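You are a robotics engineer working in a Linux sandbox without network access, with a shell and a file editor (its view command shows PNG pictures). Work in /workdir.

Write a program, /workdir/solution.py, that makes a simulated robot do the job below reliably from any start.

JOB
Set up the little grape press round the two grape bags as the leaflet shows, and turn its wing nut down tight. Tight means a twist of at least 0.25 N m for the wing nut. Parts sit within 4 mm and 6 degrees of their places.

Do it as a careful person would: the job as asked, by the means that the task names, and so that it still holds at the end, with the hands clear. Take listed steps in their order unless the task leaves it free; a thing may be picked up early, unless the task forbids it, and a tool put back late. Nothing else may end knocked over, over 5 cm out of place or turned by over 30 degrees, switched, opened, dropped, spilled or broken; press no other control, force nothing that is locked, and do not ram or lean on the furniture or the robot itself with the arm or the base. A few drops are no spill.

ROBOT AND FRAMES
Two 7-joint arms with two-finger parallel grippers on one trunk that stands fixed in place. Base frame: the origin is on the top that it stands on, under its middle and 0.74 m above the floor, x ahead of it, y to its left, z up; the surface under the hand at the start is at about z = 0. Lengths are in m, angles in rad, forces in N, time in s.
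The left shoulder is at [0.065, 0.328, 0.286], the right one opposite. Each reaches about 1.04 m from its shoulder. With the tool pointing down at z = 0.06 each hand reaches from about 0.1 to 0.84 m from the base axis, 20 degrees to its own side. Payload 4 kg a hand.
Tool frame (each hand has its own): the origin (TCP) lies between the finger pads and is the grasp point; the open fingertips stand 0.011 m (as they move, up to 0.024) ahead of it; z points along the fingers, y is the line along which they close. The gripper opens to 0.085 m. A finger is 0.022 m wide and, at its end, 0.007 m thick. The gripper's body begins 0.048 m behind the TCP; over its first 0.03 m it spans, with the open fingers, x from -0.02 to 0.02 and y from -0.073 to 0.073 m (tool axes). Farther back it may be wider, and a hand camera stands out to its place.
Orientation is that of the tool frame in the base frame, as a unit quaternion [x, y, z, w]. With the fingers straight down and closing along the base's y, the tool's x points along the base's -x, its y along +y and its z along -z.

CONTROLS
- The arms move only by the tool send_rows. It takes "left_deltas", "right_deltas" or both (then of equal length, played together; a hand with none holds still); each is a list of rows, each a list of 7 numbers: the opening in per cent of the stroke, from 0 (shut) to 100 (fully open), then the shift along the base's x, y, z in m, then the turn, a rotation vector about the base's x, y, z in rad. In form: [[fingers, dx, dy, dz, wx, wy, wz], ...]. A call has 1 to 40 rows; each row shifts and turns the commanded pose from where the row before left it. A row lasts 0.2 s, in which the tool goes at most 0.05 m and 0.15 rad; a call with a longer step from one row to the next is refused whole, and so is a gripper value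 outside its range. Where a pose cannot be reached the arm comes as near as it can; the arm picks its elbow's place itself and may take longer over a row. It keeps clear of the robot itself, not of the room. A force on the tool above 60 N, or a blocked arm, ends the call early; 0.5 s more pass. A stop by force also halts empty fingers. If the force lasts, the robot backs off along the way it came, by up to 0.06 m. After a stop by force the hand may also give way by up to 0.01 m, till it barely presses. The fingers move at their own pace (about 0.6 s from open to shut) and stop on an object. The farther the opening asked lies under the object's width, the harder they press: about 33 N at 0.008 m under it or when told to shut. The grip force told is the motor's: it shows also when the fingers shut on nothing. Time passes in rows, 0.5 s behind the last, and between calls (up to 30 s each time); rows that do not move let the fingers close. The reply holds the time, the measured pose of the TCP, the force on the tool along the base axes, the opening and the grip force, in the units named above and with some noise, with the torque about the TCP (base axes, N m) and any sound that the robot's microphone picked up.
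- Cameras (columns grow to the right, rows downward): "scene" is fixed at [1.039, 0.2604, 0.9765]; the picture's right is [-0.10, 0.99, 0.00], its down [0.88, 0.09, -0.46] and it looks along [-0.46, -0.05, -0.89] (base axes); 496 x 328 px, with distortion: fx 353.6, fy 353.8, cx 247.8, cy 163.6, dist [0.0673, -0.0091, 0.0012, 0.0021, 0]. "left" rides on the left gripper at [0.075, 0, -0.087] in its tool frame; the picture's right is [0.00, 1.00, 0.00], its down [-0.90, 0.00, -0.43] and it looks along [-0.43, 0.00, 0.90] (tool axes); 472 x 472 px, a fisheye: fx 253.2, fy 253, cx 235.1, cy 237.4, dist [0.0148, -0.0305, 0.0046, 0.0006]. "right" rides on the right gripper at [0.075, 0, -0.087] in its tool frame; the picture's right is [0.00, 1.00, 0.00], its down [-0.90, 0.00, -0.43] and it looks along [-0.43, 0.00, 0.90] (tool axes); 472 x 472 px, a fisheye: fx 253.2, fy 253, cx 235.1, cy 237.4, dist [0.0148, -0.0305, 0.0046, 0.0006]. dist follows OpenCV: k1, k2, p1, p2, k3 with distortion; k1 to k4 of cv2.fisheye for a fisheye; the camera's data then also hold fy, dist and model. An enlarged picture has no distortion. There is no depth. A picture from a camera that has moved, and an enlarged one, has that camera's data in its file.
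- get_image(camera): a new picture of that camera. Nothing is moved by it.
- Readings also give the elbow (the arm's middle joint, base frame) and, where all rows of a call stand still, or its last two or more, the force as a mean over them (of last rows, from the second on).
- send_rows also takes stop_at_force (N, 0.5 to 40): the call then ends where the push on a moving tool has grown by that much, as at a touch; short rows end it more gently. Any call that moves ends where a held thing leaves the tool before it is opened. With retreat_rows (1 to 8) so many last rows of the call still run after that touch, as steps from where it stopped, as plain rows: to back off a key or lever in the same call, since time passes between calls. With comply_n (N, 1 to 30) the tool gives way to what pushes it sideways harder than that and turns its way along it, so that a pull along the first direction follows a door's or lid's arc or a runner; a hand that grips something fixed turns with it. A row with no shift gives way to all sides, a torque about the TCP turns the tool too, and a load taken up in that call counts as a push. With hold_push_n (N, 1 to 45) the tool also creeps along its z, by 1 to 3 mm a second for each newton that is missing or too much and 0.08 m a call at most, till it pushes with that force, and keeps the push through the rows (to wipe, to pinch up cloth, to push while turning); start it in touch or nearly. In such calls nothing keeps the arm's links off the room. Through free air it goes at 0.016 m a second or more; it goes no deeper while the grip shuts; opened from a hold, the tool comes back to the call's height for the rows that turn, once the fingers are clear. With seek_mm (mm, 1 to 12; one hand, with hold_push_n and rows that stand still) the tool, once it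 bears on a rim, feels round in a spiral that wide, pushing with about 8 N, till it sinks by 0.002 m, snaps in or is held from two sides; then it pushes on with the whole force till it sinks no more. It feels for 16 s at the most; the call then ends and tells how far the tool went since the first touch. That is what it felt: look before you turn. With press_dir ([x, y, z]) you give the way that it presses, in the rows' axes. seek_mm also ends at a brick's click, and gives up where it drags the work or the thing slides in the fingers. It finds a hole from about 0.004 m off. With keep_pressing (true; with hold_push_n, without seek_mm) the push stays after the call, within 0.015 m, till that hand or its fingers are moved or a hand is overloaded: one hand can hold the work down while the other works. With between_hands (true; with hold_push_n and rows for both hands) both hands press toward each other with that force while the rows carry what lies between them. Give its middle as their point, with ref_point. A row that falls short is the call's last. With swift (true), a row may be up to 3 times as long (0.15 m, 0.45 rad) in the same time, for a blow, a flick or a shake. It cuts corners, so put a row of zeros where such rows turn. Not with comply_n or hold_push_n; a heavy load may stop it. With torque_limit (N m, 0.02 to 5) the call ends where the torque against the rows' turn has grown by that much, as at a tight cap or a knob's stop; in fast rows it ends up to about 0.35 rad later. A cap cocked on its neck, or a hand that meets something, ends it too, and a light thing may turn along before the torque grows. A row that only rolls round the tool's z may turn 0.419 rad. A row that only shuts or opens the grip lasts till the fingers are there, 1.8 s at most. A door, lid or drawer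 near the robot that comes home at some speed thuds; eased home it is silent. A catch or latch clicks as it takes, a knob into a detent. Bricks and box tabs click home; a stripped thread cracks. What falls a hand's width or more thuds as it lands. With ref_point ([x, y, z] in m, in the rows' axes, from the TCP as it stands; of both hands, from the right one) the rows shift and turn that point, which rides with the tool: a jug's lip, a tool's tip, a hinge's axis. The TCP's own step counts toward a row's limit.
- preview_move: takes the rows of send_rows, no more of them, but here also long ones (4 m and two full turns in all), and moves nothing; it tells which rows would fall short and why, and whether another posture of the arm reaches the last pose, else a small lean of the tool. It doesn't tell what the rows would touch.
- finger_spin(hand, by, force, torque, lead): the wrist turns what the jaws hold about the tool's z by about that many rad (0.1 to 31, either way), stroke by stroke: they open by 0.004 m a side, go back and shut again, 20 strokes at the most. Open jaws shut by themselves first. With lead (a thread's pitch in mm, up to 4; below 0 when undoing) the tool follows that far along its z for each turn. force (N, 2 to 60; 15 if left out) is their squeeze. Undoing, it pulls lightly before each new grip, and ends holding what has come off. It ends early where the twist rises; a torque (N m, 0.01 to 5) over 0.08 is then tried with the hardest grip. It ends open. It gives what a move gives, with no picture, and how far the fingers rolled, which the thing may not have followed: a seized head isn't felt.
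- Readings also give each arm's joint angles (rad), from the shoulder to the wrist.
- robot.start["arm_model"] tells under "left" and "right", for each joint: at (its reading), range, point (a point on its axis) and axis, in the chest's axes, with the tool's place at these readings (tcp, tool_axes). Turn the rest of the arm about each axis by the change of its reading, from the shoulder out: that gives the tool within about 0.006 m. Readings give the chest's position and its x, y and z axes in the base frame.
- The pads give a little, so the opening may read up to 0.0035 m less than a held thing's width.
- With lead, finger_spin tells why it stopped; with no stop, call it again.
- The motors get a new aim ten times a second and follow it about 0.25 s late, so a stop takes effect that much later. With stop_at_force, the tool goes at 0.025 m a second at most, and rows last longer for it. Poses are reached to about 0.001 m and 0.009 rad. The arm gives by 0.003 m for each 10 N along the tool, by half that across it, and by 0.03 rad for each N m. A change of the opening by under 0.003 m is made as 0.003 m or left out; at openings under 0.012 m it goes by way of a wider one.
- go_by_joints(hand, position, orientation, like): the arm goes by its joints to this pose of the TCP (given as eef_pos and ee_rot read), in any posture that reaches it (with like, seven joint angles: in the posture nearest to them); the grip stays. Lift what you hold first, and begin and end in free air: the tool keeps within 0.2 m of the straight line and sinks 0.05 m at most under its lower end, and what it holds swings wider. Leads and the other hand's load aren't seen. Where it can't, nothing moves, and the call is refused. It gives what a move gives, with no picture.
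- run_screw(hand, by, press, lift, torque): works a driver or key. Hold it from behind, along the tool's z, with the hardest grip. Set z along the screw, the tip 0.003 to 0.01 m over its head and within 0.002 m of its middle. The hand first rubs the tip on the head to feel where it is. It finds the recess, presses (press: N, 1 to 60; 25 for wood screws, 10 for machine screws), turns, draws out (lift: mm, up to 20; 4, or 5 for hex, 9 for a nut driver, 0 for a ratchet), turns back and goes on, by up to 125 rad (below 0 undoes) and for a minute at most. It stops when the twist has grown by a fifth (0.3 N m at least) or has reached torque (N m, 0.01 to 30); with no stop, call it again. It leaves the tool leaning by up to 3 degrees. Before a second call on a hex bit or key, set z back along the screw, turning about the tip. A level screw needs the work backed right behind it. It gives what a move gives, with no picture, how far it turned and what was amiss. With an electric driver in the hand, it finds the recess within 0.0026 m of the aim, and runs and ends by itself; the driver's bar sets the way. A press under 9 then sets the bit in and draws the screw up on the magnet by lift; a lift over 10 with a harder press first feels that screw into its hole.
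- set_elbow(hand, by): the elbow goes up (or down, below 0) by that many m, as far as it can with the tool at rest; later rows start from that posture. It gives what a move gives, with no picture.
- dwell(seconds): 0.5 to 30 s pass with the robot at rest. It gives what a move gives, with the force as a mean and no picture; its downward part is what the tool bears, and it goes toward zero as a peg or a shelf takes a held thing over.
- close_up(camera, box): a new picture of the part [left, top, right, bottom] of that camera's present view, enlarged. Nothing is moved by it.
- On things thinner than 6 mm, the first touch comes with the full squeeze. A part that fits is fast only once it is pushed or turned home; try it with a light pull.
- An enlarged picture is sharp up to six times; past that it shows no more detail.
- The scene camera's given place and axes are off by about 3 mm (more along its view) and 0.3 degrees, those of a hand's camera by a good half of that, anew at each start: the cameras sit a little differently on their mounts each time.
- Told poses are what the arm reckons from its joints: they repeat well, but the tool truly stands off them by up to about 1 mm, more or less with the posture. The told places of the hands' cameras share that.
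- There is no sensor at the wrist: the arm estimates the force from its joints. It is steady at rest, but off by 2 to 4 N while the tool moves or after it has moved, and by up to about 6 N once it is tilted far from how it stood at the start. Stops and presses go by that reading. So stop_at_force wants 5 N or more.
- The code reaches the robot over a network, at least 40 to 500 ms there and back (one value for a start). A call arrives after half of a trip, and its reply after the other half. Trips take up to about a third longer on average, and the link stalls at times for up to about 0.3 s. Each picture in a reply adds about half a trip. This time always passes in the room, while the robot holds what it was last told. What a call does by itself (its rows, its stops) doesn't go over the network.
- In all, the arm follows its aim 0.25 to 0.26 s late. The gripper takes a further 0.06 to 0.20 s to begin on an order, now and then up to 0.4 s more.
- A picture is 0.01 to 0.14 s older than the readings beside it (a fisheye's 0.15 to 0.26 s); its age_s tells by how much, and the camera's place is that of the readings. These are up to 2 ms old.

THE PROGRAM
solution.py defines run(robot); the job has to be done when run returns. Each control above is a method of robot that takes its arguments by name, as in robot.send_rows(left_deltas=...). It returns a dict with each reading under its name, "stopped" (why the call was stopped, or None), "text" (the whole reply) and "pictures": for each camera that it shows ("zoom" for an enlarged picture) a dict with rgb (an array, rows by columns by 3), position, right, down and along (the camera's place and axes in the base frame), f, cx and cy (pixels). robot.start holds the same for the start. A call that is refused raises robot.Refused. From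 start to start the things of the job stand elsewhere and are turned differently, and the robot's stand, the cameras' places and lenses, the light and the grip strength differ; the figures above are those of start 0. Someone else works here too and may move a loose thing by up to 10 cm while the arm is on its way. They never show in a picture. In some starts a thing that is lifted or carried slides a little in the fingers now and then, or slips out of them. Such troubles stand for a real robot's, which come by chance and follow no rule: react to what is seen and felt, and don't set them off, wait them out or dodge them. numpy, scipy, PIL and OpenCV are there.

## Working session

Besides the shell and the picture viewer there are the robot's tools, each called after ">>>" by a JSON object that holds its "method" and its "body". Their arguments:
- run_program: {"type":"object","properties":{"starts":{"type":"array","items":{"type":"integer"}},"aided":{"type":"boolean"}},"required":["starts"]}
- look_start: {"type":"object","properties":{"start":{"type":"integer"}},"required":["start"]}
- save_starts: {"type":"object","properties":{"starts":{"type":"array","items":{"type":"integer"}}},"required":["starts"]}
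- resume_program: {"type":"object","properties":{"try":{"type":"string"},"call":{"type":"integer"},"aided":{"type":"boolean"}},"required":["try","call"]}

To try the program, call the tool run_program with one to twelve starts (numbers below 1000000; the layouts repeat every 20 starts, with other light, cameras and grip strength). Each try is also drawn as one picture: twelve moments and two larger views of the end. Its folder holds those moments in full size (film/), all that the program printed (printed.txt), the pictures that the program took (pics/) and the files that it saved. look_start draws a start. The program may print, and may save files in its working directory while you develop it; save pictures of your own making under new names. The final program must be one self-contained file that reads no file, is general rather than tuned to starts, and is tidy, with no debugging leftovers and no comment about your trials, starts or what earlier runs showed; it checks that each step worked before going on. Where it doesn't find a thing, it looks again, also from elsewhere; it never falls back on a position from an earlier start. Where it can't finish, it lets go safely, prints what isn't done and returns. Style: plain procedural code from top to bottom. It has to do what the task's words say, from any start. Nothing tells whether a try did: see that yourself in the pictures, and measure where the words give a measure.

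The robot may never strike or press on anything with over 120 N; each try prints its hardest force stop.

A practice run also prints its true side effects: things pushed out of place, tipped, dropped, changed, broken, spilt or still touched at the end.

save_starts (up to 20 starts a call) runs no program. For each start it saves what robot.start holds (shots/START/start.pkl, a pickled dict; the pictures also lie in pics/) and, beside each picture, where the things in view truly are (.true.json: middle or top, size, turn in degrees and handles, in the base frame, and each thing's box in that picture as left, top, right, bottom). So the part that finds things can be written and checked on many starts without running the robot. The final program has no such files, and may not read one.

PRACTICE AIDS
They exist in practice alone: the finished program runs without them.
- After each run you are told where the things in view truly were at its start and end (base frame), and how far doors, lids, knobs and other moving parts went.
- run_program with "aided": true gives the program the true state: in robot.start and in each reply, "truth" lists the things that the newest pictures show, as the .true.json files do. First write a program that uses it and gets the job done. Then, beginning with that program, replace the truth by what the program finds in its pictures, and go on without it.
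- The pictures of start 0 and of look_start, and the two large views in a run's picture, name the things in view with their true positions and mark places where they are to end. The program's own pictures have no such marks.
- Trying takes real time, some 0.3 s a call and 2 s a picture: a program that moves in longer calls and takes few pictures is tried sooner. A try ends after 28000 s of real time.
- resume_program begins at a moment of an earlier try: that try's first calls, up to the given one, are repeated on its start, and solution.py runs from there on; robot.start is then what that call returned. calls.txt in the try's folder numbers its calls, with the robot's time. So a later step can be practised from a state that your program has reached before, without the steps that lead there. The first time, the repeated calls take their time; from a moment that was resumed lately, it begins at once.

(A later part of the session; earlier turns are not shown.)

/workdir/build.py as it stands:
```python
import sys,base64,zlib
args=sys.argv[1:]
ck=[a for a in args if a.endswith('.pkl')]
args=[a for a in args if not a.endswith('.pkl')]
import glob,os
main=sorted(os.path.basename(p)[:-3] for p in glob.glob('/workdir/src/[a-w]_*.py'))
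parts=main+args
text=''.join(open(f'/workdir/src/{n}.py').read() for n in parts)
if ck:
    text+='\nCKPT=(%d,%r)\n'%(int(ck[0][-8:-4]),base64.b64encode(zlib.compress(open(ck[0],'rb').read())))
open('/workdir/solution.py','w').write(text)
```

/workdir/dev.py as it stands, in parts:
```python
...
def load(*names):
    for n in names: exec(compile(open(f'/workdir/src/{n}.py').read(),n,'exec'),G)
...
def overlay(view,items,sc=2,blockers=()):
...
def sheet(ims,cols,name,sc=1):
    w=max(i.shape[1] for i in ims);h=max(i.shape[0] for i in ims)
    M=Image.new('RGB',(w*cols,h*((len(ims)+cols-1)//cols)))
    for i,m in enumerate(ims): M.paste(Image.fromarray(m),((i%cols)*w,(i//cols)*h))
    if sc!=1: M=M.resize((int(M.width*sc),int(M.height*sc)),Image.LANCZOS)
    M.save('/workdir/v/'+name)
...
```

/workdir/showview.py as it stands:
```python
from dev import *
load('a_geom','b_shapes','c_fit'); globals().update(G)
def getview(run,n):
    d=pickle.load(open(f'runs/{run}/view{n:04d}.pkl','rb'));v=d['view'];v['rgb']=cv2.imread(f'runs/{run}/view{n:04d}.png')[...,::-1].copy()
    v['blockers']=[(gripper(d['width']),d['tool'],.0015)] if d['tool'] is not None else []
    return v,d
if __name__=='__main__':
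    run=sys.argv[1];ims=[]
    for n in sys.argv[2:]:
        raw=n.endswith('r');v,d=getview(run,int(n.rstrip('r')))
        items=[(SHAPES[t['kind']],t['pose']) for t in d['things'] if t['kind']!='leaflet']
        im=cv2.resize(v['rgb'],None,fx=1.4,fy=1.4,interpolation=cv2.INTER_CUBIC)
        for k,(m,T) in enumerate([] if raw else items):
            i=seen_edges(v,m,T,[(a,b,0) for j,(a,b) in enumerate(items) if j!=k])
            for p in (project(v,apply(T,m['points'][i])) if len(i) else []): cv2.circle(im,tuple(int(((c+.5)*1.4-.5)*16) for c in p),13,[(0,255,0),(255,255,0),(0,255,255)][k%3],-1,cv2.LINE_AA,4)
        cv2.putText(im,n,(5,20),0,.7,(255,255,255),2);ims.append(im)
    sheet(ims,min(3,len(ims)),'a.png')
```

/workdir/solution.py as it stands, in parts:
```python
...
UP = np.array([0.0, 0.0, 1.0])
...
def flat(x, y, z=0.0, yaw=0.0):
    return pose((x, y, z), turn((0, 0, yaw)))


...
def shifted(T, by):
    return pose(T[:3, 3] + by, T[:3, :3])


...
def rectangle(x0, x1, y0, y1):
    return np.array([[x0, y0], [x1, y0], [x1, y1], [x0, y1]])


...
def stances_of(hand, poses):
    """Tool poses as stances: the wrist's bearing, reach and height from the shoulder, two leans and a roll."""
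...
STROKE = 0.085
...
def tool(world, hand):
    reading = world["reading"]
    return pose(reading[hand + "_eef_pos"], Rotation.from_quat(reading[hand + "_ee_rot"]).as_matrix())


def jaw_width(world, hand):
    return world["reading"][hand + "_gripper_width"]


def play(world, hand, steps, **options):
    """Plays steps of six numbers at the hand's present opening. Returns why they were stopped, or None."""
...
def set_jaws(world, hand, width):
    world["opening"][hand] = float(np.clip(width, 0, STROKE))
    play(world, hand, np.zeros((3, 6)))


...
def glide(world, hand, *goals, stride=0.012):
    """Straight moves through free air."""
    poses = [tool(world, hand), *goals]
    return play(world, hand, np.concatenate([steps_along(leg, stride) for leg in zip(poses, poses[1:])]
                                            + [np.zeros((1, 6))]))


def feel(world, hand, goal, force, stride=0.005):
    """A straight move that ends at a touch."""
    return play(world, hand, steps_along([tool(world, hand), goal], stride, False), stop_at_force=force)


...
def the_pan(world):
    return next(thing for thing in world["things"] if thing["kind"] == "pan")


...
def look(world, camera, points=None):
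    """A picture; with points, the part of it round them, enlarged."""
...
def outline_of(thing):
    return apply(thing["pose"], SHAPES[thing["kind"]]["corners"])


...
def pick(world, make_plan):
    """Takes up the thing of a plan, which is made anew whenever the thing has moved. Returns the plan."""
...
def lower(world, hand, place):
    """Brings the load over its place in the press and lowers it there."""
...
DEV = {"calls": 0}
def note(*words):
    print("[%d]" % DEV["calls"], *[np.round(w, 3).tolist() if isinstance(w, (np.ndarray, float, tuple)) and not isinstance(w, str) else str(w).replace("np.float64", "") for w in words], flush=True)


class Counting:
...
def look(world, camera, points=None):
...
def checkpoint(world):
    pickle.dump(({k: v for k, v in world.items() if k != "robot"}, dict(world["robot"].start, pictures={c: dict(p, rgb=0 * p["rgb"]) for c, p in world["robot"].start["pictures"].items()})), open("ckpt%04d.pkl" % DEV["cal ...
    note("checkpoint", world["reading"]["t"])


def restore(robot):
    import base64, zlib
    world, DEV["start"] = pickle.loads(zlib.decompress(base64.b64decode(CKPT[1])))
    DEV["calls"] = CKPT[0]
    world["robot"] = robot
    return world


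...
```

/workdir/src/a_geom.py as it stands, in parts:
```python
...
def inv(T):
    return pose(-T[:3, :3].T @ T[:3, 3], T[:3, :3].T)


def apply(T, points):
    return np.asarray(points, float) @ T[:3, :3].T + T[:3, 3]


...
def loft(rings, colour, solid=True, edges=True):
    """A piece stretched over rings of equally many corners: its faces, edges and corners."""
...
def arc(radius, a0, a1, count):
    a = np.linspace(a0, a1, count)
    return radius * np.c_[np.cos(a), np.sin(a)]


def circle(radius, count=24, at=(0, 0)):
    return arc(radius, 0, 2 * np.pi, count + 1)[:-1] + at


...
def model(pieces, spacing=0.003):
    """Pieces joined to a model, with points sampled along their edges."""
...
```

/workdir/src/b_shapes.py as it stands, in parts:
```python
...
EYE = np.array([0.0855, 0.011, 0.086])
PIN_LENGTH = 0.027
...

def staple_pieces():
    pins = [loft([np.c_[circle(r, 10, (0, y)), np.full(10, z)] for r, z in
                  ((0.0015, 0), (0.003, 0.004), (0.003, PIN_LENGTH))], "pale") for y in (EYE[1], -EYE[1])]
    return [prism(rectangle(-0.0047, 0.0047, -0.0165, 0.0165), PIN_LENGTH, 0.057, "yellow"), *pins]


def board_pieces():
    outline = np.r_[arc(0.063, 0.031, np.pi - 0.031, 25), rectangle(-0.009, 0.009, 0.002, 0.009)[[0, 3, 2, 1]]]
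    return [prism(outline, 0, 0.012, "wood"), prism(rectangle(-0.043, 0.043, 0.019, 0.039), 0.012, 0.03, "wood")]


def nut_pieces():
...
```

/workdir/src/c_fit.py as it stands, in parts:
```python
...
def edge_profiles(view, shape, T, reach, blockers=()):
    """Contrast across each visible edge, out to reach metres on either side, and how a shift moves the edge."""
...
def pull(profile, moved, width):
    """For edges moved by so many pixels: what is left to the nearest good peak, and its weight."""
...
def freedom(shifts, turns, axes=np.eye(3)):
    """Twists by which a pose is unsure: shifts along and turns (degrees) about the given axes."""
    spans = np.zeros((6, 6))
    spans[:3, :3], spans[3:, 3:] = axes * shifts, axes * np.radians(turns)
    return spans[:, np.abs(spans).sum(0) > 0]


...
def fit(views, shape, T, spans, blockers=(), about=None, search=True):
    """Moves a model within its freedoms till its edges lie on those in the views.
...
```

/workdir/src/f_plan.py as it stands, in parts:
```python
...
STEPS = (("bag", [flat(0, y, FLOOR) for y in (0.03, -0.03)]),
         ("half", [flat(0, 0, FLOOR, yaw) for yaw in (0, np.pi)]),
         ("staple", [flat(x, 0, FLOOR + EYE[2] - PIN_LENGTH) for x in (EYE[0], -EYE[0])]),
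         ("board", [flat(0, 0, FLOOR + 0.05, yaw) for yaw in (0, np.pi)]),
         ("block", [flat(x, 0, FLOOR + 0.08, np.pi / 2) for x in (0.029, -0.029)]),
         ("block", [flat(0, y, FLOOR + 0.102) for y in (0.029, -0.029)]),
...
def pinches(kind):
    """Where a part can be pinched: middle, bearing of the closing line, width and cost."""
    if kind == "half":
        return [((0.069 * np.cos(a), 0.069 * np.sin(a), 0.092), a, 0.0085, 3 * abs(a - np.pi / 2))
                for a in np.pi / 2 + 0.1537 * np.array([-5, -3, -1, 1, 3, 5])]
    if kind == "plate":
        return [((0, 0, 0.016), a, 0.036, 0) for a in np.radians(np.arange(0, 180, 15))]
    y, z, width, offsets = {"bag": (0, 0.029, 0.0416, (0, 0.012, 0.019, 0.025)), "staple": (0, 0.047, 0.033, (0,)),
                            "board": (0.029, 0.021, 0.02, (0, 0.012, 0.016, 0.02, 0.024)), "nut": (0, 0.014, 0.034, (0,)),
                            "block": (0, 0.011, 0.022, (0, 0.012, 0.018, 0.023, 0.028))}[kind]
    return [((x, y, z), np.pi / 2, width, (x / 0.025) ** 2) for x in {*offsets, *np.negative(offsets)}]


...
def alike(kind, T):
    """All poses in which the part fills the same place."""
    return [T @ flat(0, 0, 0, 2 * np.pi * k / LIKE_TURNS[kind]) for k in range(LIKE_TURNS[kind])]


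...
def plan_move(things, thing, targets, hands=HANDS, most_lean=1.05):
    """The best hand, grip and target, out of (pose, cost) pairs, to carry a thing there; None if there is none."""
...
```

```bash
cd /workdir; cut -c1-200 runs/015_start0/printed.txt | sed -n 2,105p
```

```text
[67] checkpoint 185.2
[67] plan half left 1.2 [0.517, 0.468, 0.0] 0.038 [0.367, 0.62, 0.102, -0.276, 0.315, 0.72] [-0.186, 0.493, 0.141, -0.388, 0.158, 1.185]
[70] locate half [((0.9), 1080, (0.4)), ((0.9), 1080, (0.4))]
[72] locate half [((0.09), 975, (4.3))]
[74] locate half [((0.05), 832, (4.2)), ((0.92), 785, (71.5))]
[74] plan half left 1.2 [0.575, 0.427, 0.0] 0.038 [0.276, 0.663, 0.102, -0.301, 0.291, 0.802] [-0.186, 0.493, 0.141, -0.388, 0.158, 1.185]
[76] locate half [((0.9), 1082, (0.6)), ((0.9), 1082, (0.6))]
[78] locate half [((0.86), 969, (0.0))]
[81] grip 0.011 33.1 [0.0, 0.005]
[83] load half 0.77 786 1 [-0.267, 0.446, -0.744] [0.783, -0.167, 0.217] w 0.011
[86] load half 0.79 783 1 [0.03, -0.335, -0.291] [0.025, 0.097, 0.155] w 0.011
[86] press 0.89 1208 [-0.161, 1.029, -0.313] -1.312 1.304
[88] lower [0.582, 0.0, 2.111] None [-0.3, -2.0, 3.0]
[92] press 0.92 686 [-0.171, -0.203, -0.349] -1.66 -0.086
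[92] check half 0.89 1029 [0.093, 0.317, 0.713] [0.118, 0.242, 0.131]
[92] checkpoint 239.2
[92] plan half left 1.2 [0.127, 0.012, 0.0] 0.038 [-1.562, 0.453, 0.102, 0.335, 0.251, -0.927] [-0.062, 0.411, 0.14, -0.293, 0.299, 0.775]
[94] locate half [((0.88), 1073, (1.0)), ((0.88), 1073, (1.0))]
[96] locate half [((0.82), 967, (0.3))]
[99] grip 0.011 33.0 [0.001, 0.007]
[101] load half 0.79 788 1 [0.363, 0.002, -0.069] [-0.358, -0.579, 0.052] w 0.011
[105] load half 0.79 794 1 [0.607, 0.363, -0.477] [-0.15, 0.213, 0.077] w 0.011
[105] press 0.85 2487 [0.872, -0.078, 1.213] -0.447 0.169
[107] lower [-0.547, -0.738, 1.481] None [-0.6, -1.1, 3.3]
[111] press 0.92 1348 [-0.306, 0.244, -0.535] -0.982 0.047
[111] check half 0.89 1025 [-0.56, 0.199, 0.34] [0.006, -0.388, -0.05]
[111] checkpoint 286.3
[111] plan staple left 0.8 [0.524, -0.015, 0.004] 0.053 [-0.631, 0.544, 0.092, -0.014, -0.104, -0.138] [-0.741, 0.378, 0.186, 0.105, 0.004, 1.612]
[113] locate staple [((0.98), 177, (1.3)), ((0.98), 177, (1.3))]
[115] locate staple [((0.95), 177, (0.4)), ((0.95), 177, (0.4))]
[118] grip 0.034 32.4 [0.001, 0.004]
[120] load staple 0.98 178 1 [-0.254, -0.187, 0.355] [0.094, -1.359, 0.556] w 0.034
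[123] load staple 0.97 189 1 [-1.2, 0.354, 4.648] [-0.773, 0.943, -0.768] w 0.034
[123] press 0.88 2615 [-0.081, -0.13, 0.129] -0.853 -0.023
[123] half 0.921 89 [0.046, 0.048, 0.011]
[123] half 0.857 70 [0.187, -0.177, 0.024]
[123] eyes [[-85.741, -11.459, 126.304], [-86.366, 10.816, 125.782]]
[125] lower [0.268, -1.156, -0.047] None [0.2, -0.1, -0.6]
[129] press 0.92 2166 [-0.202, 0.459, 0.11] -0.743 -0.181
[129] check staple 0.98 166 [0.126, 0.431, 0.331] [-0.609, -0.28, 1.347]
[129] checkpoint 322.7
[129] plan staple left 0.9 [0.582, 0.044, 0.004] 0.053 [-0.532, 0.661, 0.087, 0.057, 0.202, -0.275] [-0.1, 0.457, 0.181, -0.172, 0.119, 0.967]
[131] locate staple [((0.98), 177, (0.5)), ((0.98), 177, (0.5))]
[133] locate staple [((0.83), 177, (0.9)), ((0.94), 177, (0.6))]
[136] grip 0.034 32.7 [0.001, 0.006]
[138] load staple 0.97 216 1 [-2.246, 0.466, 2.551] [0.187, -0.284, -1.367] w 0.034
[141] load staple 0.9 211 1 [1.274, 0.143, -2.813] [-1.169, 0.14, -0.175] w 0.034
[141] press 0.83 2867 [0.156, -0.715, 0.185] -0.559 0.136
[141] half 0.817 480 [-0.005, -0.141, -0.049]
[141] half 0.801 443 [0.083, -0.238, -0.051]
[141] eyes [[84.445, 11.262, 126.887], [85.091, -11.554, 126.977]]
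[143] lower [1.193, -0.14, 1.75] None [-0.7, 0.0, 3.7]
[147] press 0.88 2075 [-0.178, 0.434, -0.777] -1.336 -0.035
[147] check staple 0.94 158 [-0.084, 1.074, 0.393] [0.172, -0.287, 2.481]
[147] checkpoint 359.2
[147] plan board left 4.3 [0.681, 0.267, 0.0] 0.04 [0.038, 0.596, 0.058, -0.175, -0.115, 2.151] [-0.266, 0.448, 0.146, -0.19, 0.089, 1.134]
[149] locate board [((0.93), 342, (1.6)), ((0.92), 342, (1.6))]
[151] locate board [((0.98), 305, (0.6)), ((0.97), 305, (0.6))]
[154] grip 0.02 32.5 [0.001, 0.003]
[156] load board 0.97 217 1 [0.094, 0.732, -0.818] [0.51, -0.303, -0.054] w 0.02
[159] load board 0.93 216 1 [0.992, -0.468, -0.5] [0.261, 0.006, -0.112] w 0.02
[159] press 0.83 2451 [0.372, 0.282, 0.618] -0.718 -0.437
[161] lower [0.456, 0.914, 1.277] stopped in row 16 (left hand): the force on the tool changed [0.6, 1.0, 1.2]
[165] press 0.92 1653 [-0.046, 0.154, -0.624] -1.342 0.158
[165] check board 0.99 198 [-1.046, -0.259, 1.26] [-0.703, 0.03, 0.129]
[165] checkpoint 398.7
[165] plan board left 4.3 [0.173, -0.224, 0.0] 0.04 [-1.217, 0.582, 0.058, -0.209, -0.014, 1.639] [-0.642, 0.348, 0.146, 0.209, -0.014, -1.636]
[167] locate board [((0.97), 338, (1.3)), ((0.97), 338, (1.3))]
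[169] locate board [((0.97), 300, (0.3)), ((0.97), 300, (0.3))]
[172] grip 0.02 33.4 [0.001, 0.007]
[174] load board 0.94 215 1 [-1.454, -0.001, 0.258] [0.64, -0.546, -0.181] w 0.02
[178] load board 0.98 218 1 [-1.058, -0.279, 0.159] [0.067, 3.695, 0.017] w 0.02
[178] press 0.8 2030 [0.383, -0.817, 1.03] -0.312 -0.162
[180] lower [-0.259, 0.136, 1.166] None [0.5, 1.4, 4.9]
[184] press 0.81 1508 [-0.527, -0.855, -0.225] -0.537 1.016
[184] check board 0.98 200 [0.556, -0.033, 0.93] [-0.546, 0.0, -1.109]
[184] checkpoint 443.1
[184] plan block left 2.6 [0.354, -0.001, 0.0] 0.042 [-0.944, 0.367, 0.048, 0.107, -0.18, 0.537] [-0.453, 0.301, 0.167, -0.05, -0.203, -0.239]
[186] locate block [((1.0), 112, (0.8)), ((1.0), 112, (0.8))]
[188] locate block [((1.0), 112, (0.1)), ((1.0), 112, (0.1))]
[191] grip 0.022 32.7 [0.001, 0.007]
[193] load block 1.0 75 1 [-0.216, -0.519, 0.672] [-0.147, -0.696, 0.086] w 0.022
[196] load block 1.0 76 1 [0.119, 0.182, -0.641] [0.012, 1.623, 0.004] w 0.022
[196] press 0.81 1220 [-0.246, 1.25, 0.785] 0.248 -0.889
[198] lower [0.816, -0.659, 0.239] None [0.0, -0.6, 3.1]
[202] press 0.89 1119 [0.071, 0.224, -0.249] -0.001 -0.407
[202] check block 0.99 112 [-1.904, -0.096, 0.917] [0.005, -0.315, 0.406]
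[202] checkpoint 480.1
[202] plan block left 4.3 [0.73, 0.436, 0.0] 0.042 [0.163, 0.626, 0.053, -0.008, -0.104, -0.073] [-0.309, 0.352, 0.173, -0.041, -0.096, -0.406]
[204] locate block [((1.0), 123, (0.6)), ((1.0), 123, (0.6))]
[206] locate block [((1.0), 112, (0.1)), ((1.0), 112, (0.1))]
[209] grip 0.022 32.4 [0.001, 0.009]
[211] load block 1.0 76 1 [-0.253, -0.226, -0.678] [-0.022, -0.681, 0.024] w 0.022
[214] load block 1.0 76 1 [0.478, -0.45, 0.655] [-0.085, -4.016, 0.0] w 0.022
[214] press 0.77 1203 [0.422, -0.844, -0.231] -0.232 0.46
[216] lower [-0.254, 0.129, 0.656] None [0.4, 0.3, 3.6]
[220] press 0.85 1094 [0.064, 0.56, -0.036] -0.268 -0.022
[220] check block 0.97 112 [0.295, -0.577, 0.989] [0.004, 0.228, -0.128]
[220] checkpoint 516.6
[220] plan block left 1.8 [0.369, -0.146, 0.0] 0.042 [-0.961, 0.546, 0.052, 0.0, 0.0, -0.753] [-0.337, 0.373, 0.194, 0.0, 0.0, -1.941]
[222] locate block [((1.0), 123, (1.2)), ((0.99), 123, (1.2))]
[224] locate block [((0.98), 123, (0.1)), ((1.0), 123, (0.8))]
[227] grip 0.022 32.8 [0.001, 0.006]
[229] load block 1.0 92 1 [-1.249, -0.304, 1.547] [-0.116, -1.321, 0.167] w 0.022
```

View /workdir/runs/015_start0/film.png

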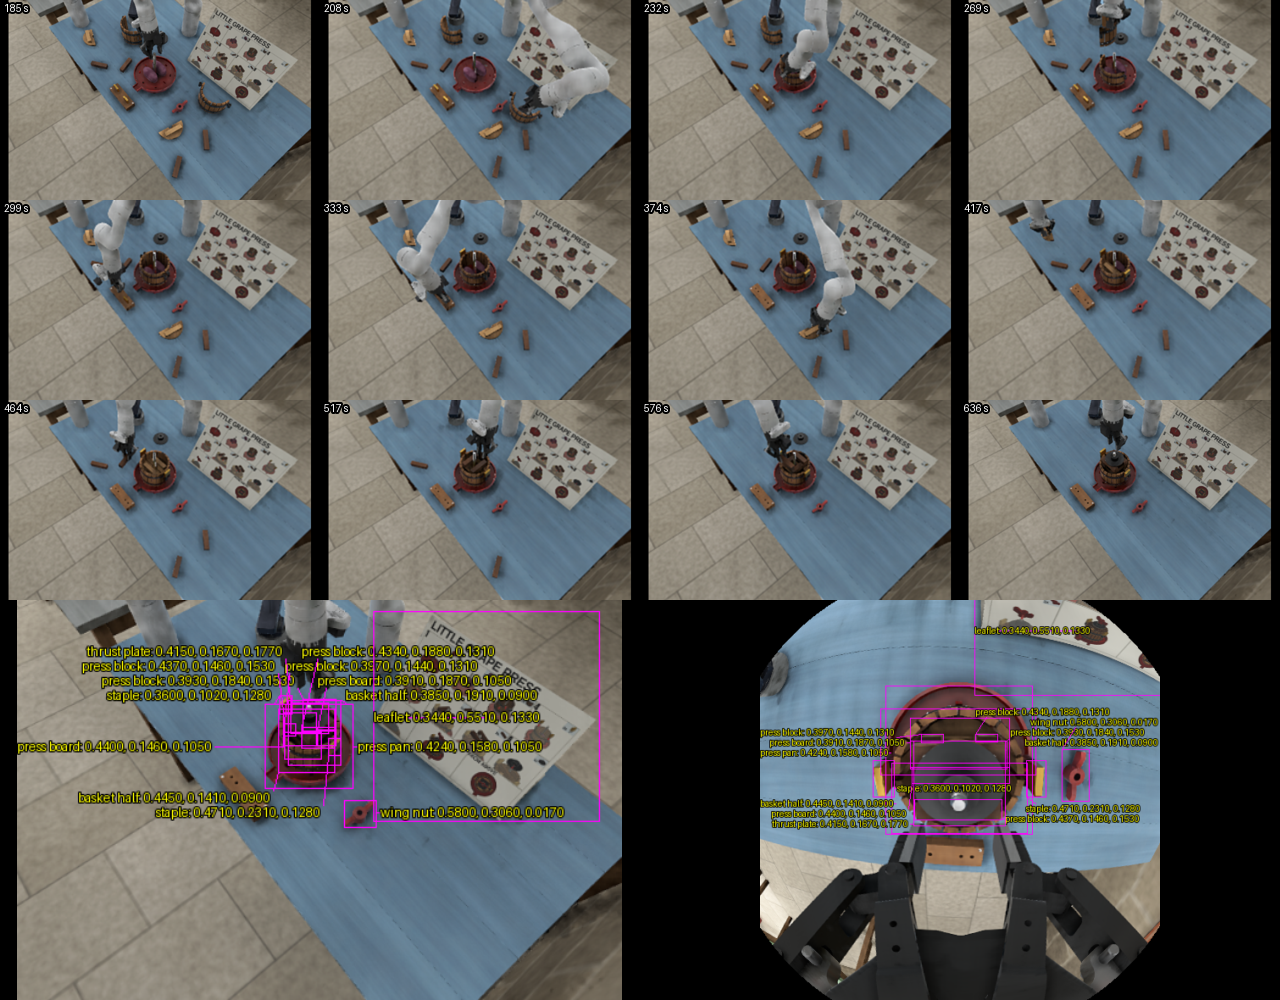

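```bash
cd /workdir; python showview.py 015_start0 120r 123r 141r 120 123 141; ls runs/015_start0/*.pkl | grep ckpt | tail -3
```

```text
runs/015_start0/ckpt0238.pkl
runs/015_start0/ckpt0256.pkl
runs/015_start0/ckpt0275.pkl
```

View /workdir/v/a.png

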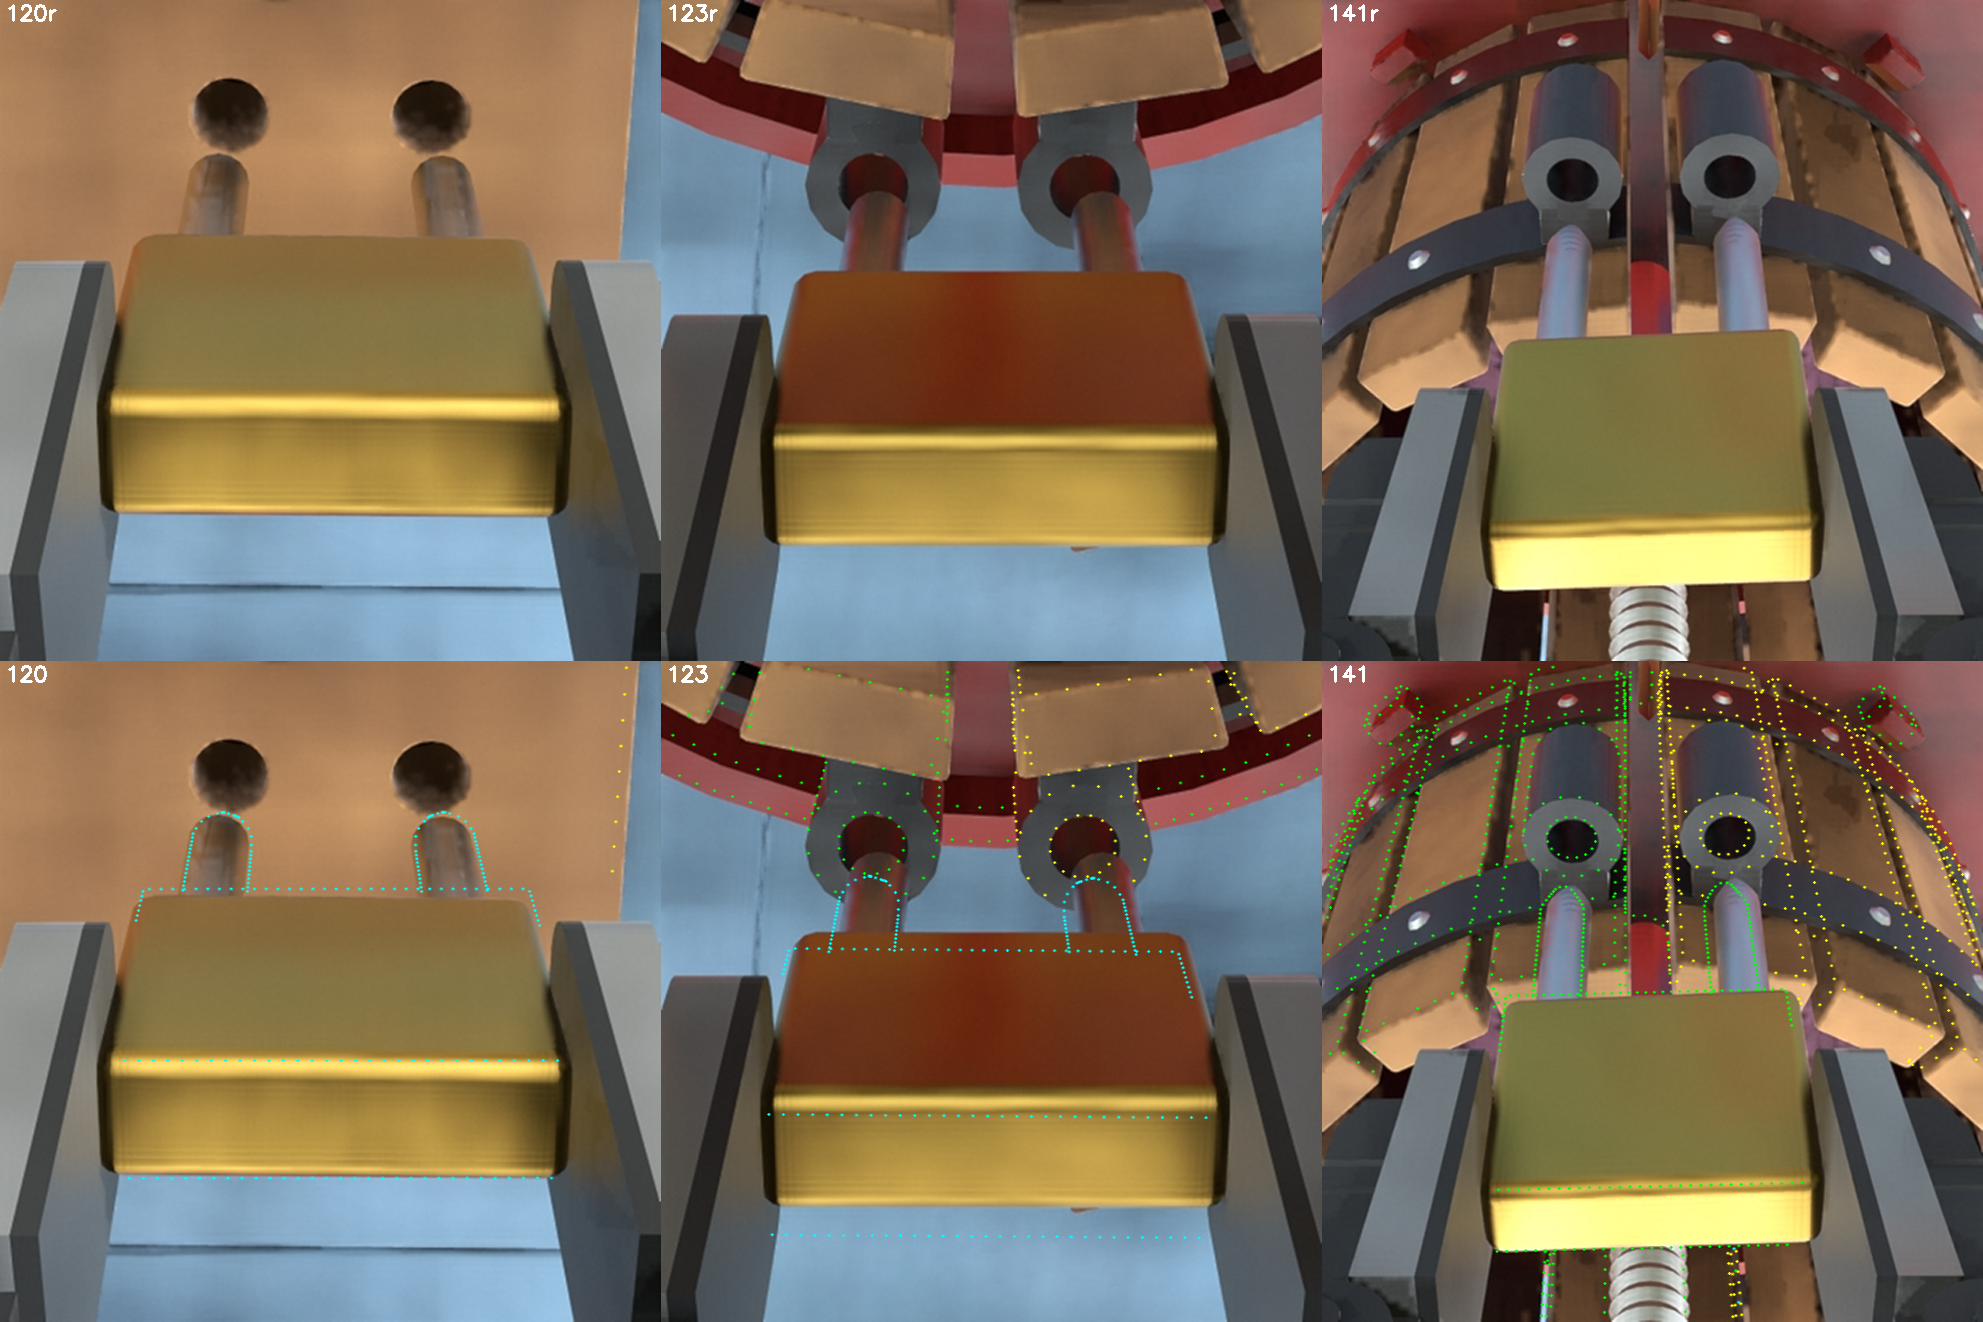

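```bash
cd /workdir; python - <<'E'
import json,glob
seen={}
for f in glob.glob('shots/*/pics/000_scene.true.json'):
    for t in json.load(open(f))['things']:
        seen.setdefault(t['name'],set()).add(json.dumps({k:v for k,v in t.items() if k in('size','foot_top_z')}))
for k,v in seen.items(): print(k,len(v),list(v)[:2])
E
cat > t_staple.py <<'E'
from showview import *
import itertools
def staple(a,b,r,L,tip,rp,H=0.057,rt=0.0008):
    def ring(inset,z):
        q=r-inset
        o=np.concatenate([arc(max(q,1e-4),k*np.pi/2,(k+1)*np.pi/2,4)+(sx*(b-r),sy*(a-r)) for k,(sx,sy) in enumerate(((1,1),(-1,1),(-1,-1),(1,-1)))])
        return np.c_[o,np.full(16,z)]
    an=np.linspace(0,np.pi/2,4)
    rings=[ring(r-r*np.sin(t),L+r-r*np.cos(t)) for t in an]+[ring(r-r*np.cos(t),H-r+r*np.sin(t)) for t in an]
    pins=[dict(loft([np.c_[circle(q,16,(0,y)),np.full(16,z)] for q,z in ((rt,0),(rp,tip),(rp,L))],'pale'),smooth=True) for y in (.011,-.011)]
    return model([dict(loft(rings,'yellow'),smooth=True),*pins],0.001)
if __name__=='__main__':
    V=[]
    for n,m in ((120,120),(123,123),(138,138),(141,141)):
        v,d=getview('015_start0',n);t=[t for t,l in zip(d['things'],d['load']) if l][0]
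        V.append((v,d['tool'],t['pose']))
    def ev(p,show=False):
        S=staple(*p);tot=0;ims=[]
        for v,T,P in V:
            P2,sh,c=fit([v],S,P,freedom((0.006,0.0015,0.006),(2.5,8,2.5),T[:3,:3]),about=apply(T,(0,0,.015)))
            pr=edge_profiles(v,S,P2,0.0014);rest,w=pull(pr,np.zeros(len(pr['index'])),1.2);tot+=w.mean()
            if show:
                h=inv(T)@P2;print(round(sh,2),c,round(w.mean(),3),apply(h,(0,0,.047))*1000,apply(h,(0,0,0))*1000,np.degrees(np.arctan2(h[0,2],-h[2,2])));ims.append(overlay(v,[(S,P2)],1))
        if show: sheet(ims,4,'a.png')
        return tot/4
    np.set_printoptions(precision=2,suppress=True)
    p=np.array([.017,.005,.0015,.027,.004,.003]);best=ev(p,True)
    for it in range(2):
        for k,st in enumerate((.0002,.0002,.0004,.0007,.001,.0001)):
            for sg in (1,-1):
                while True:
                    q=p.copy();q[k]+=sg*st;e=ev(q)
                    if e>best+.002: p,best=q,e
                    else: break
        print(p*1000,best)
    ev(p,True)
E
python t_staple.py
```

```text
press pan 1 ['{"size": [0.22, 0.245, 0.209], "foot_top_z": [0.0, 0.209]}']
basket half 1 ['{"size": [0.184, 0.072, 0.1], "foot_top_z": [0.0, 0.1]}']
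staple 1 ['{"size": [0.01, 0.034, 0.057], "foot_top_z": [0.004, 0.061]}']
grape bag 1 ['{"size": [0.092, 0.042, 0.05], "foot_top_z": [0.0, 0.05]}']
press board 1 ['{"size": [0.125, 0.06, 0.03], "foot_top_z": [0.0, 0.03]}']
press block 1 ['{"size": [0.09, 0.022, 0.022], "foot_top_z": [0.0, 0.022]}']
thrust plate 1 ['{"size": [0.088, 0.088, 0.026], "foot_top_z": [0.0, 0.026]}']
wing nut 1 ['{"size": [0.096, 0.034, 0.034], "foot_top_z": [0.0, 0.034]}']
leaflet 1 ['{"size": [0.42, 0.193, 0.265], "foot_top_z": [0.0, 0.265]}']
1.0 146 0.501 [-0.41 -0.28 19.52] [-5.75 -0.36 66.21] 6.521298868316308
0.97 156 0.52 [-1.04  0.33 23.68] [-5.98  0.5  70.42] 6.028211124694052
1.0 185 0.494 [-1.85  0.18 21.1 ] [ 8.31  0.11 66.99] -12.480661413899755
1.0 190 0.604 [-1.32  0.9  20.14] [ 8.83  1.22 66.02] -12.474025897078208
[17.   4.8  1.5 27.   4.   3. ] 0.582702271665021
[16.8  4.8  1.5 27.   4.   3. ] 0.5922748538465458
0.99 150 0.56 [ 0.23 -0.24 18.49] [-5.06 -0.4  65.19] 6.467783692252008
0.94 159 0.557 [-0.16  0.31 22.32] [-5.09  0.43 69.06] 6.020473891253068
1.0 190 0.575 [-1.22  0.16 20.18] [ 8.76  0.11 66.1 ] -12.2613966329658
1.0 193 0.677 [-0.65  0.86 19.15] [ 9.25  1.22 65.1 ] -12.166432655652363
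```

View /workdir/v/a.png

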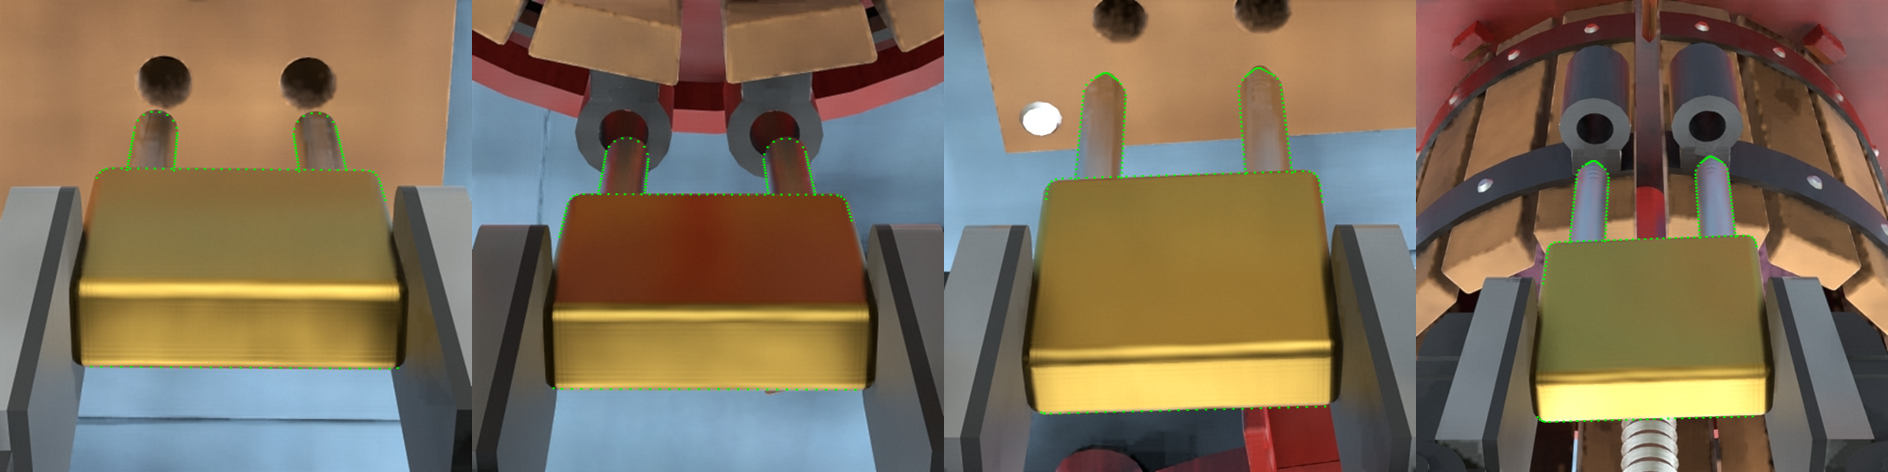

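```bash
cd /workdir; python - <<'E'
p='/workdir/src/b_shapes.py';s=open(p).read()
i=s.index('def staple_pieces');j=s.index('def board_pieces')
s=s[:i]+'''def staple_pieces():
    core = np.repeat(rectangle(-0.0034, 0.0034, -0.0154, 0.0154), 4, 0)
    rounding = np.concatenate([arc(0.0015, a, a + np.pi / 2, 4) for a in np.pi * np.array([1, 1.5, 0, 0.5])])
    head = loft([np.c_[core + share * rounding, np.full(16, PIN_LENGTH + z)] for share, z in
                 ((0.3, 0), (0.75, 0.0005), (1, 0.0015), (1, 0.0285), (0.75, 0.0295), (0.3, 0.03))], "yellow")
    pins = [loft([np.c_[circle(r, 16, (0, y)), np.full(16, z)] for r, z in
                  ((0.0008, 0), (0.003, 0.004), (0.003, PIN_LENGTH))], "pale") for y in (EYE[1], -EYE[1])]
    return [dict(piece, smooth=True) for piece in (head, *pins)]


'''+s[j:]
open(p,'w').write(s)
p='/workdir/src/f_plan.py';s=open(p).read()
s=s.replace('((0.069 * np.cos(a), 0.069 * np.sin(a), 0.092), a, 0.0085,','((0.0702 * np.cos(a), 0.0702 * np.sin(a), 0.092), a, 0.0105,')
s=s.replace('"staple": (0, 0.047, 0.033, (0,))','"staple": (0, 0.047, 0.034, (0,))')
open(p,'w').write(s)
E
cat > src/x_nut.py <<'E'


def run(robot):
    robot = Counting(robot)
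    world = restore(robot)
    nut = next(t for t in world["things"] if t["kind"] == "nut")
    places = alike("nut", STEPS[7][1][0])
    plan = pick(world, lambda: plan_move(world["things"], nut, [(the_pan(world)["pose"] @ T, 0) for T in places], most_lean=0.01))
    hand, place = plan["hand"], places[plan["choice"]]
    lower(world, hand, place)
    def state(label):
        r = world["reading"]
        note(label, "nut z", (tool(world, hand) @ nut["held"])[:3, 3] * 1000, "roll", stances_of(hand, tool(world, hand))[0][5], "F", r[hand + "_ft_force"], "T", r[hand + "_wrist_torque"], "w", jaw_width(world, hand), r["stopped"])
    state("hover")
    feel(world, hand, shifted(tool(world, hand), -0.015 * UP), 8, 0.002)
    state("touch")
    look(world, hand, outline_of(dict(nut, pose=tool(world, hand) @ nut["held"])))
    checkpoint(world)
    for stroke in range(16):
        roll = stances_of(hand, tool(world, hand))[0][5]
        stop = None
        for part in range(2):
            angle = (-1.6 - roll) / 2
            n = int(abs(angle) / 0.14) + 1
            stop = play(world, hand, np.tile([0, 0, 0, 0, 0, angle / n], (n, 1)), hold_push_n=6, torque_limit=0.3)
            state("turned")
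            if stroke == 0: note(world["reading"]["text"])
            if stop: break
        if stop:
            note(world["reading"]["text"])
            break
        grasp = tool(world, hand)
        set_jaws(world, hand, 0.05)
        top = shifted(grasp, 0.035 * UP)
        glide(world, hand, top)
        world["reading"] = robot.send_rows(**{hand + "_deltas": [[100 * 0.05 / STROKE, 0, 0, 0, 0, 0, np.pi / 9]] * 9 + [[100 * 0.05 / STROKE, 0, 0, 0, 0, 0, 0]]})
        look(world, hand, outline_of(dict(nut, pose=grasp @ nut["held"])))
        note([(t["centre"], t["yaw"]) for t in DEV.get("truth", []) if t["name"] == "wing nut"])
        feel(world, hand, grasp @ flat(0, 0, 0, np.pi), 9)
        set_jaws(world, hand, 0)
        state("regripped")
    checkpoint(world)
    robot.dwell(seconds=1)
    look(world, hand)
E
python build.py x_dev x_nut runs/015_start0/ckpt0275.pkl; ls -la solution.py
```

```text
-rw-r--r-- 1 agent agent 93070 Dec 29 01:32 solution.py
```

>>> {"method": "resume_program", "body": {"try": "015_start0", "call": 275, "aided": true}}

```text
start 0: the program ran to its end; ended at 907 s after 118 calls; force stops 0; side effects: grape nut is still touched; picture: runs/016_start0/film.png
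truly, at the start (base frame, m): press pan middle [0.424, 0.158, 0.105], turned 49.0 degrees; basket half middle [0.154, -0.015, 0.05], turned -134.0 degrees; staple middle [0.522, -0.016, 0.033], turned 135.0 degrees; grape bag middle [0.287, -0.071, 0.025], turned 128.0 degrees; press board middle [0.186, -0.253, 0.015], turned -156.0 degrees; press block middle [0.369, -0.146, 0.011], turned 81.0 degrees; press block middle [0.353, -0.002, 0.011], turned 156.0 degrees; basket half middle [0.547, 0.445, 0.05], turned -127.0 degrees; staple middle [0.581, 0.044, 0.033], turned 135.0 degrees; grape bag middle [0.648, 0.178, 0.025], turned 141.0 degrees; press board middle [0.706, 0.285, 0.015], turned -54.0 degrees; press block middle [0.861, 0.313, 0.011], turned -11.0 degrees; press block middle [0.729, 0.435, 0.011], turned -175.0 degrees; thrust plate middle [0.138, 0.166, 0.013], turned 132.0 degrees; wing nut middle [0.58, 0.306, 0.017], turned -44.0 degrees; leaflet middle [0.344, 0.551, 0.133], turned 49.0 degrees
truly, at the end (base frame, m): press pan middle [0.424, 0.158, 0.105], turned 49.0 degrees; basket half middle [0.385, 0.19, 0.09], turned 49.0 degrees; staple middle [0.358, 0.1, 0.128], turned -131.0 degrees; grape bag middle [0.393, 0.185, 0.065], turned 49.0 degrees; press board middle [0.186, -0.253, 0.015], turned -156.0 degrees; press block middle [0.369, -0.146, 0.011], turned 81.0 degrees; press block middle [0.353, -0.002, 0.011], turned 156.0 degrees; basket half middle [0.443, 0.139, 0.09], turned -131.0 degrees; staple middle [0.581, 0.044, 0.033], turned 135.0 degrees; grape bag middle [0.437, 0.145, 0.065], turned 49.0 degrees; press board middle [0.706, 0.285, 0.015], turned -54.0 degrees; press block middle [0.861, 0.313, 0.011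], turned -11.0 degrees; press block middle [0.729, 0.435, 0.011], turned -175.0 degrees; thrust plate middle [0.415, 0.166, 0.103], turned -174.0 degrees; wing nut middle [0.415, 0.166, 0.207], turned -131.0 degrees; leaflet middle [0.344, 0.551, 0.133], turned 49.0 degrees
t z [413.142, 162.916, 194.455] roll 1.449 F [-2.1, 1.5, 0.2] T [0.05, 0.08, 0.07] w 0.033 None
[366] turned nut z [412.045, 167.486, 194.057] roll -0.019 F [-0.9, 3.6, 5.0] T [0.06, 0.1, 0.23] w 0.033 None
[367] turned nut z [416.75, 168.55, 193.558] roll -1.51 F [-1.4, 3.0, 5.2] T [0.06, -0.03, 0.01] w 0.033 None
[371] [([0.415, 0.166, 0.21], 52.0)]
[373] regripped nut z [414.849, 165.578, 193.385] roll 1.627 F [-1.1, 0.1, 0.4] T [0.12, -0.04, 0.06] w 0.033 None
[374] turned nut z [415.064, 165.939, 192.886] roll -0.026 F [-3.3, 3.4, 7.8] T [0.04, 0.02, 0.11] w 0.033 None
[375] turned nut z [415.336, 165.827, 192.186] roll -1.682 F [-1.6, 1.0, 4.0] T [0.12, 0.04, 0.09] w 0.033 None
[379] [([0.415, 0.166, 0.209], -133.0)]
[381] regripped nut z [413.418, 163.545, 192.142] roll 1.455 F [2.0, -0.9, 0.6] T [-0.07, -0.02, 0.07] w 0.033 None
[382] turned nut z [412.438, 167.243, 191.631] roll -0.027 F [1.5, -0.6, 6.2] T [0.15, 0.21, 0.22] w 0.033 None
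[383] turned nut z [416.241, 168.234, 191.132] roll -1.524 F [-0.6, 0.4, 6.8] T [-0.07, -0.15, 0.02] w 0.033 None
[387] [([0.415, 0.166, 0.208], 51.0)]
[389] regripped nut z [414.79, 165.513, 190.985] roll 1.62 F [3.8, 1.0, 0.4] T [-0.21, 0.02, 0.09] w 0.033 None
[390] turned nut z [415.022, 165.708, 190.585] roll -0.035 F [0.4, 0.7, 8.5] T [0.07, 0.13, 0.18] w 0.033 None
[391] turned nut z [415.319, 165.444, 190.086] roll -1.653 F [-0.1, -0.2, 0.1] T [0.06, -0.16, 0.04] w 0.033 stopped in row 12 (left hand): the torque grew by the amount asked; the commanded pose is now the measured one
[391] t: 904.4
left_eef_pos: [0.4151, 0.1654, 0.2173]
left_ee_rot: [-0.52, 0.854, -0.012, -0.022]
left_ft_force: [-0.1, -0.2, 0.1]
left_wrist_torque: [0.06, -0.16, 0.04]
left_gripper_width: 0.0328
left_grasp_force: 32.5
left_joint angles: [0.977, 0.354, 0.782, 1.833, -0.333, 1.094, 1.984]
left_elbow: [0.1499, 0.2099, 0.679]
right_eef_pos: [0.1457, -0.6389, 0.3956]
right_ee_rot: [0.797, -0.605, 0.003, 0.001]
right_ft_force: [-0.4, 0.0, -0.9]
right_wrist_torque: [0.02, 0.0, -0.04]
right_gripper_width: 0.0416
right_grasp_force: 0.0
right_joint angles: [-1.431, 0.014, -0.127, 1.56, 0.0, 1.562, 0.005]
right_elbow: [0.0549, -0.3359, 0.7068]
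left joints allow a turn about the tool's z of: [1.222, -5.934]
chest position: [-0.0001, 0.0, 0.2859]
chest axes: [[1.0, 0.0, 0.0], [0.0, 1.0, 0.0], [0.0, 0.0, 1.0]]
stopped in row 12 (left hand): the torque grew by the amount asked; the commanded pose is now the measured one
[391] checkpoint 904.4
```

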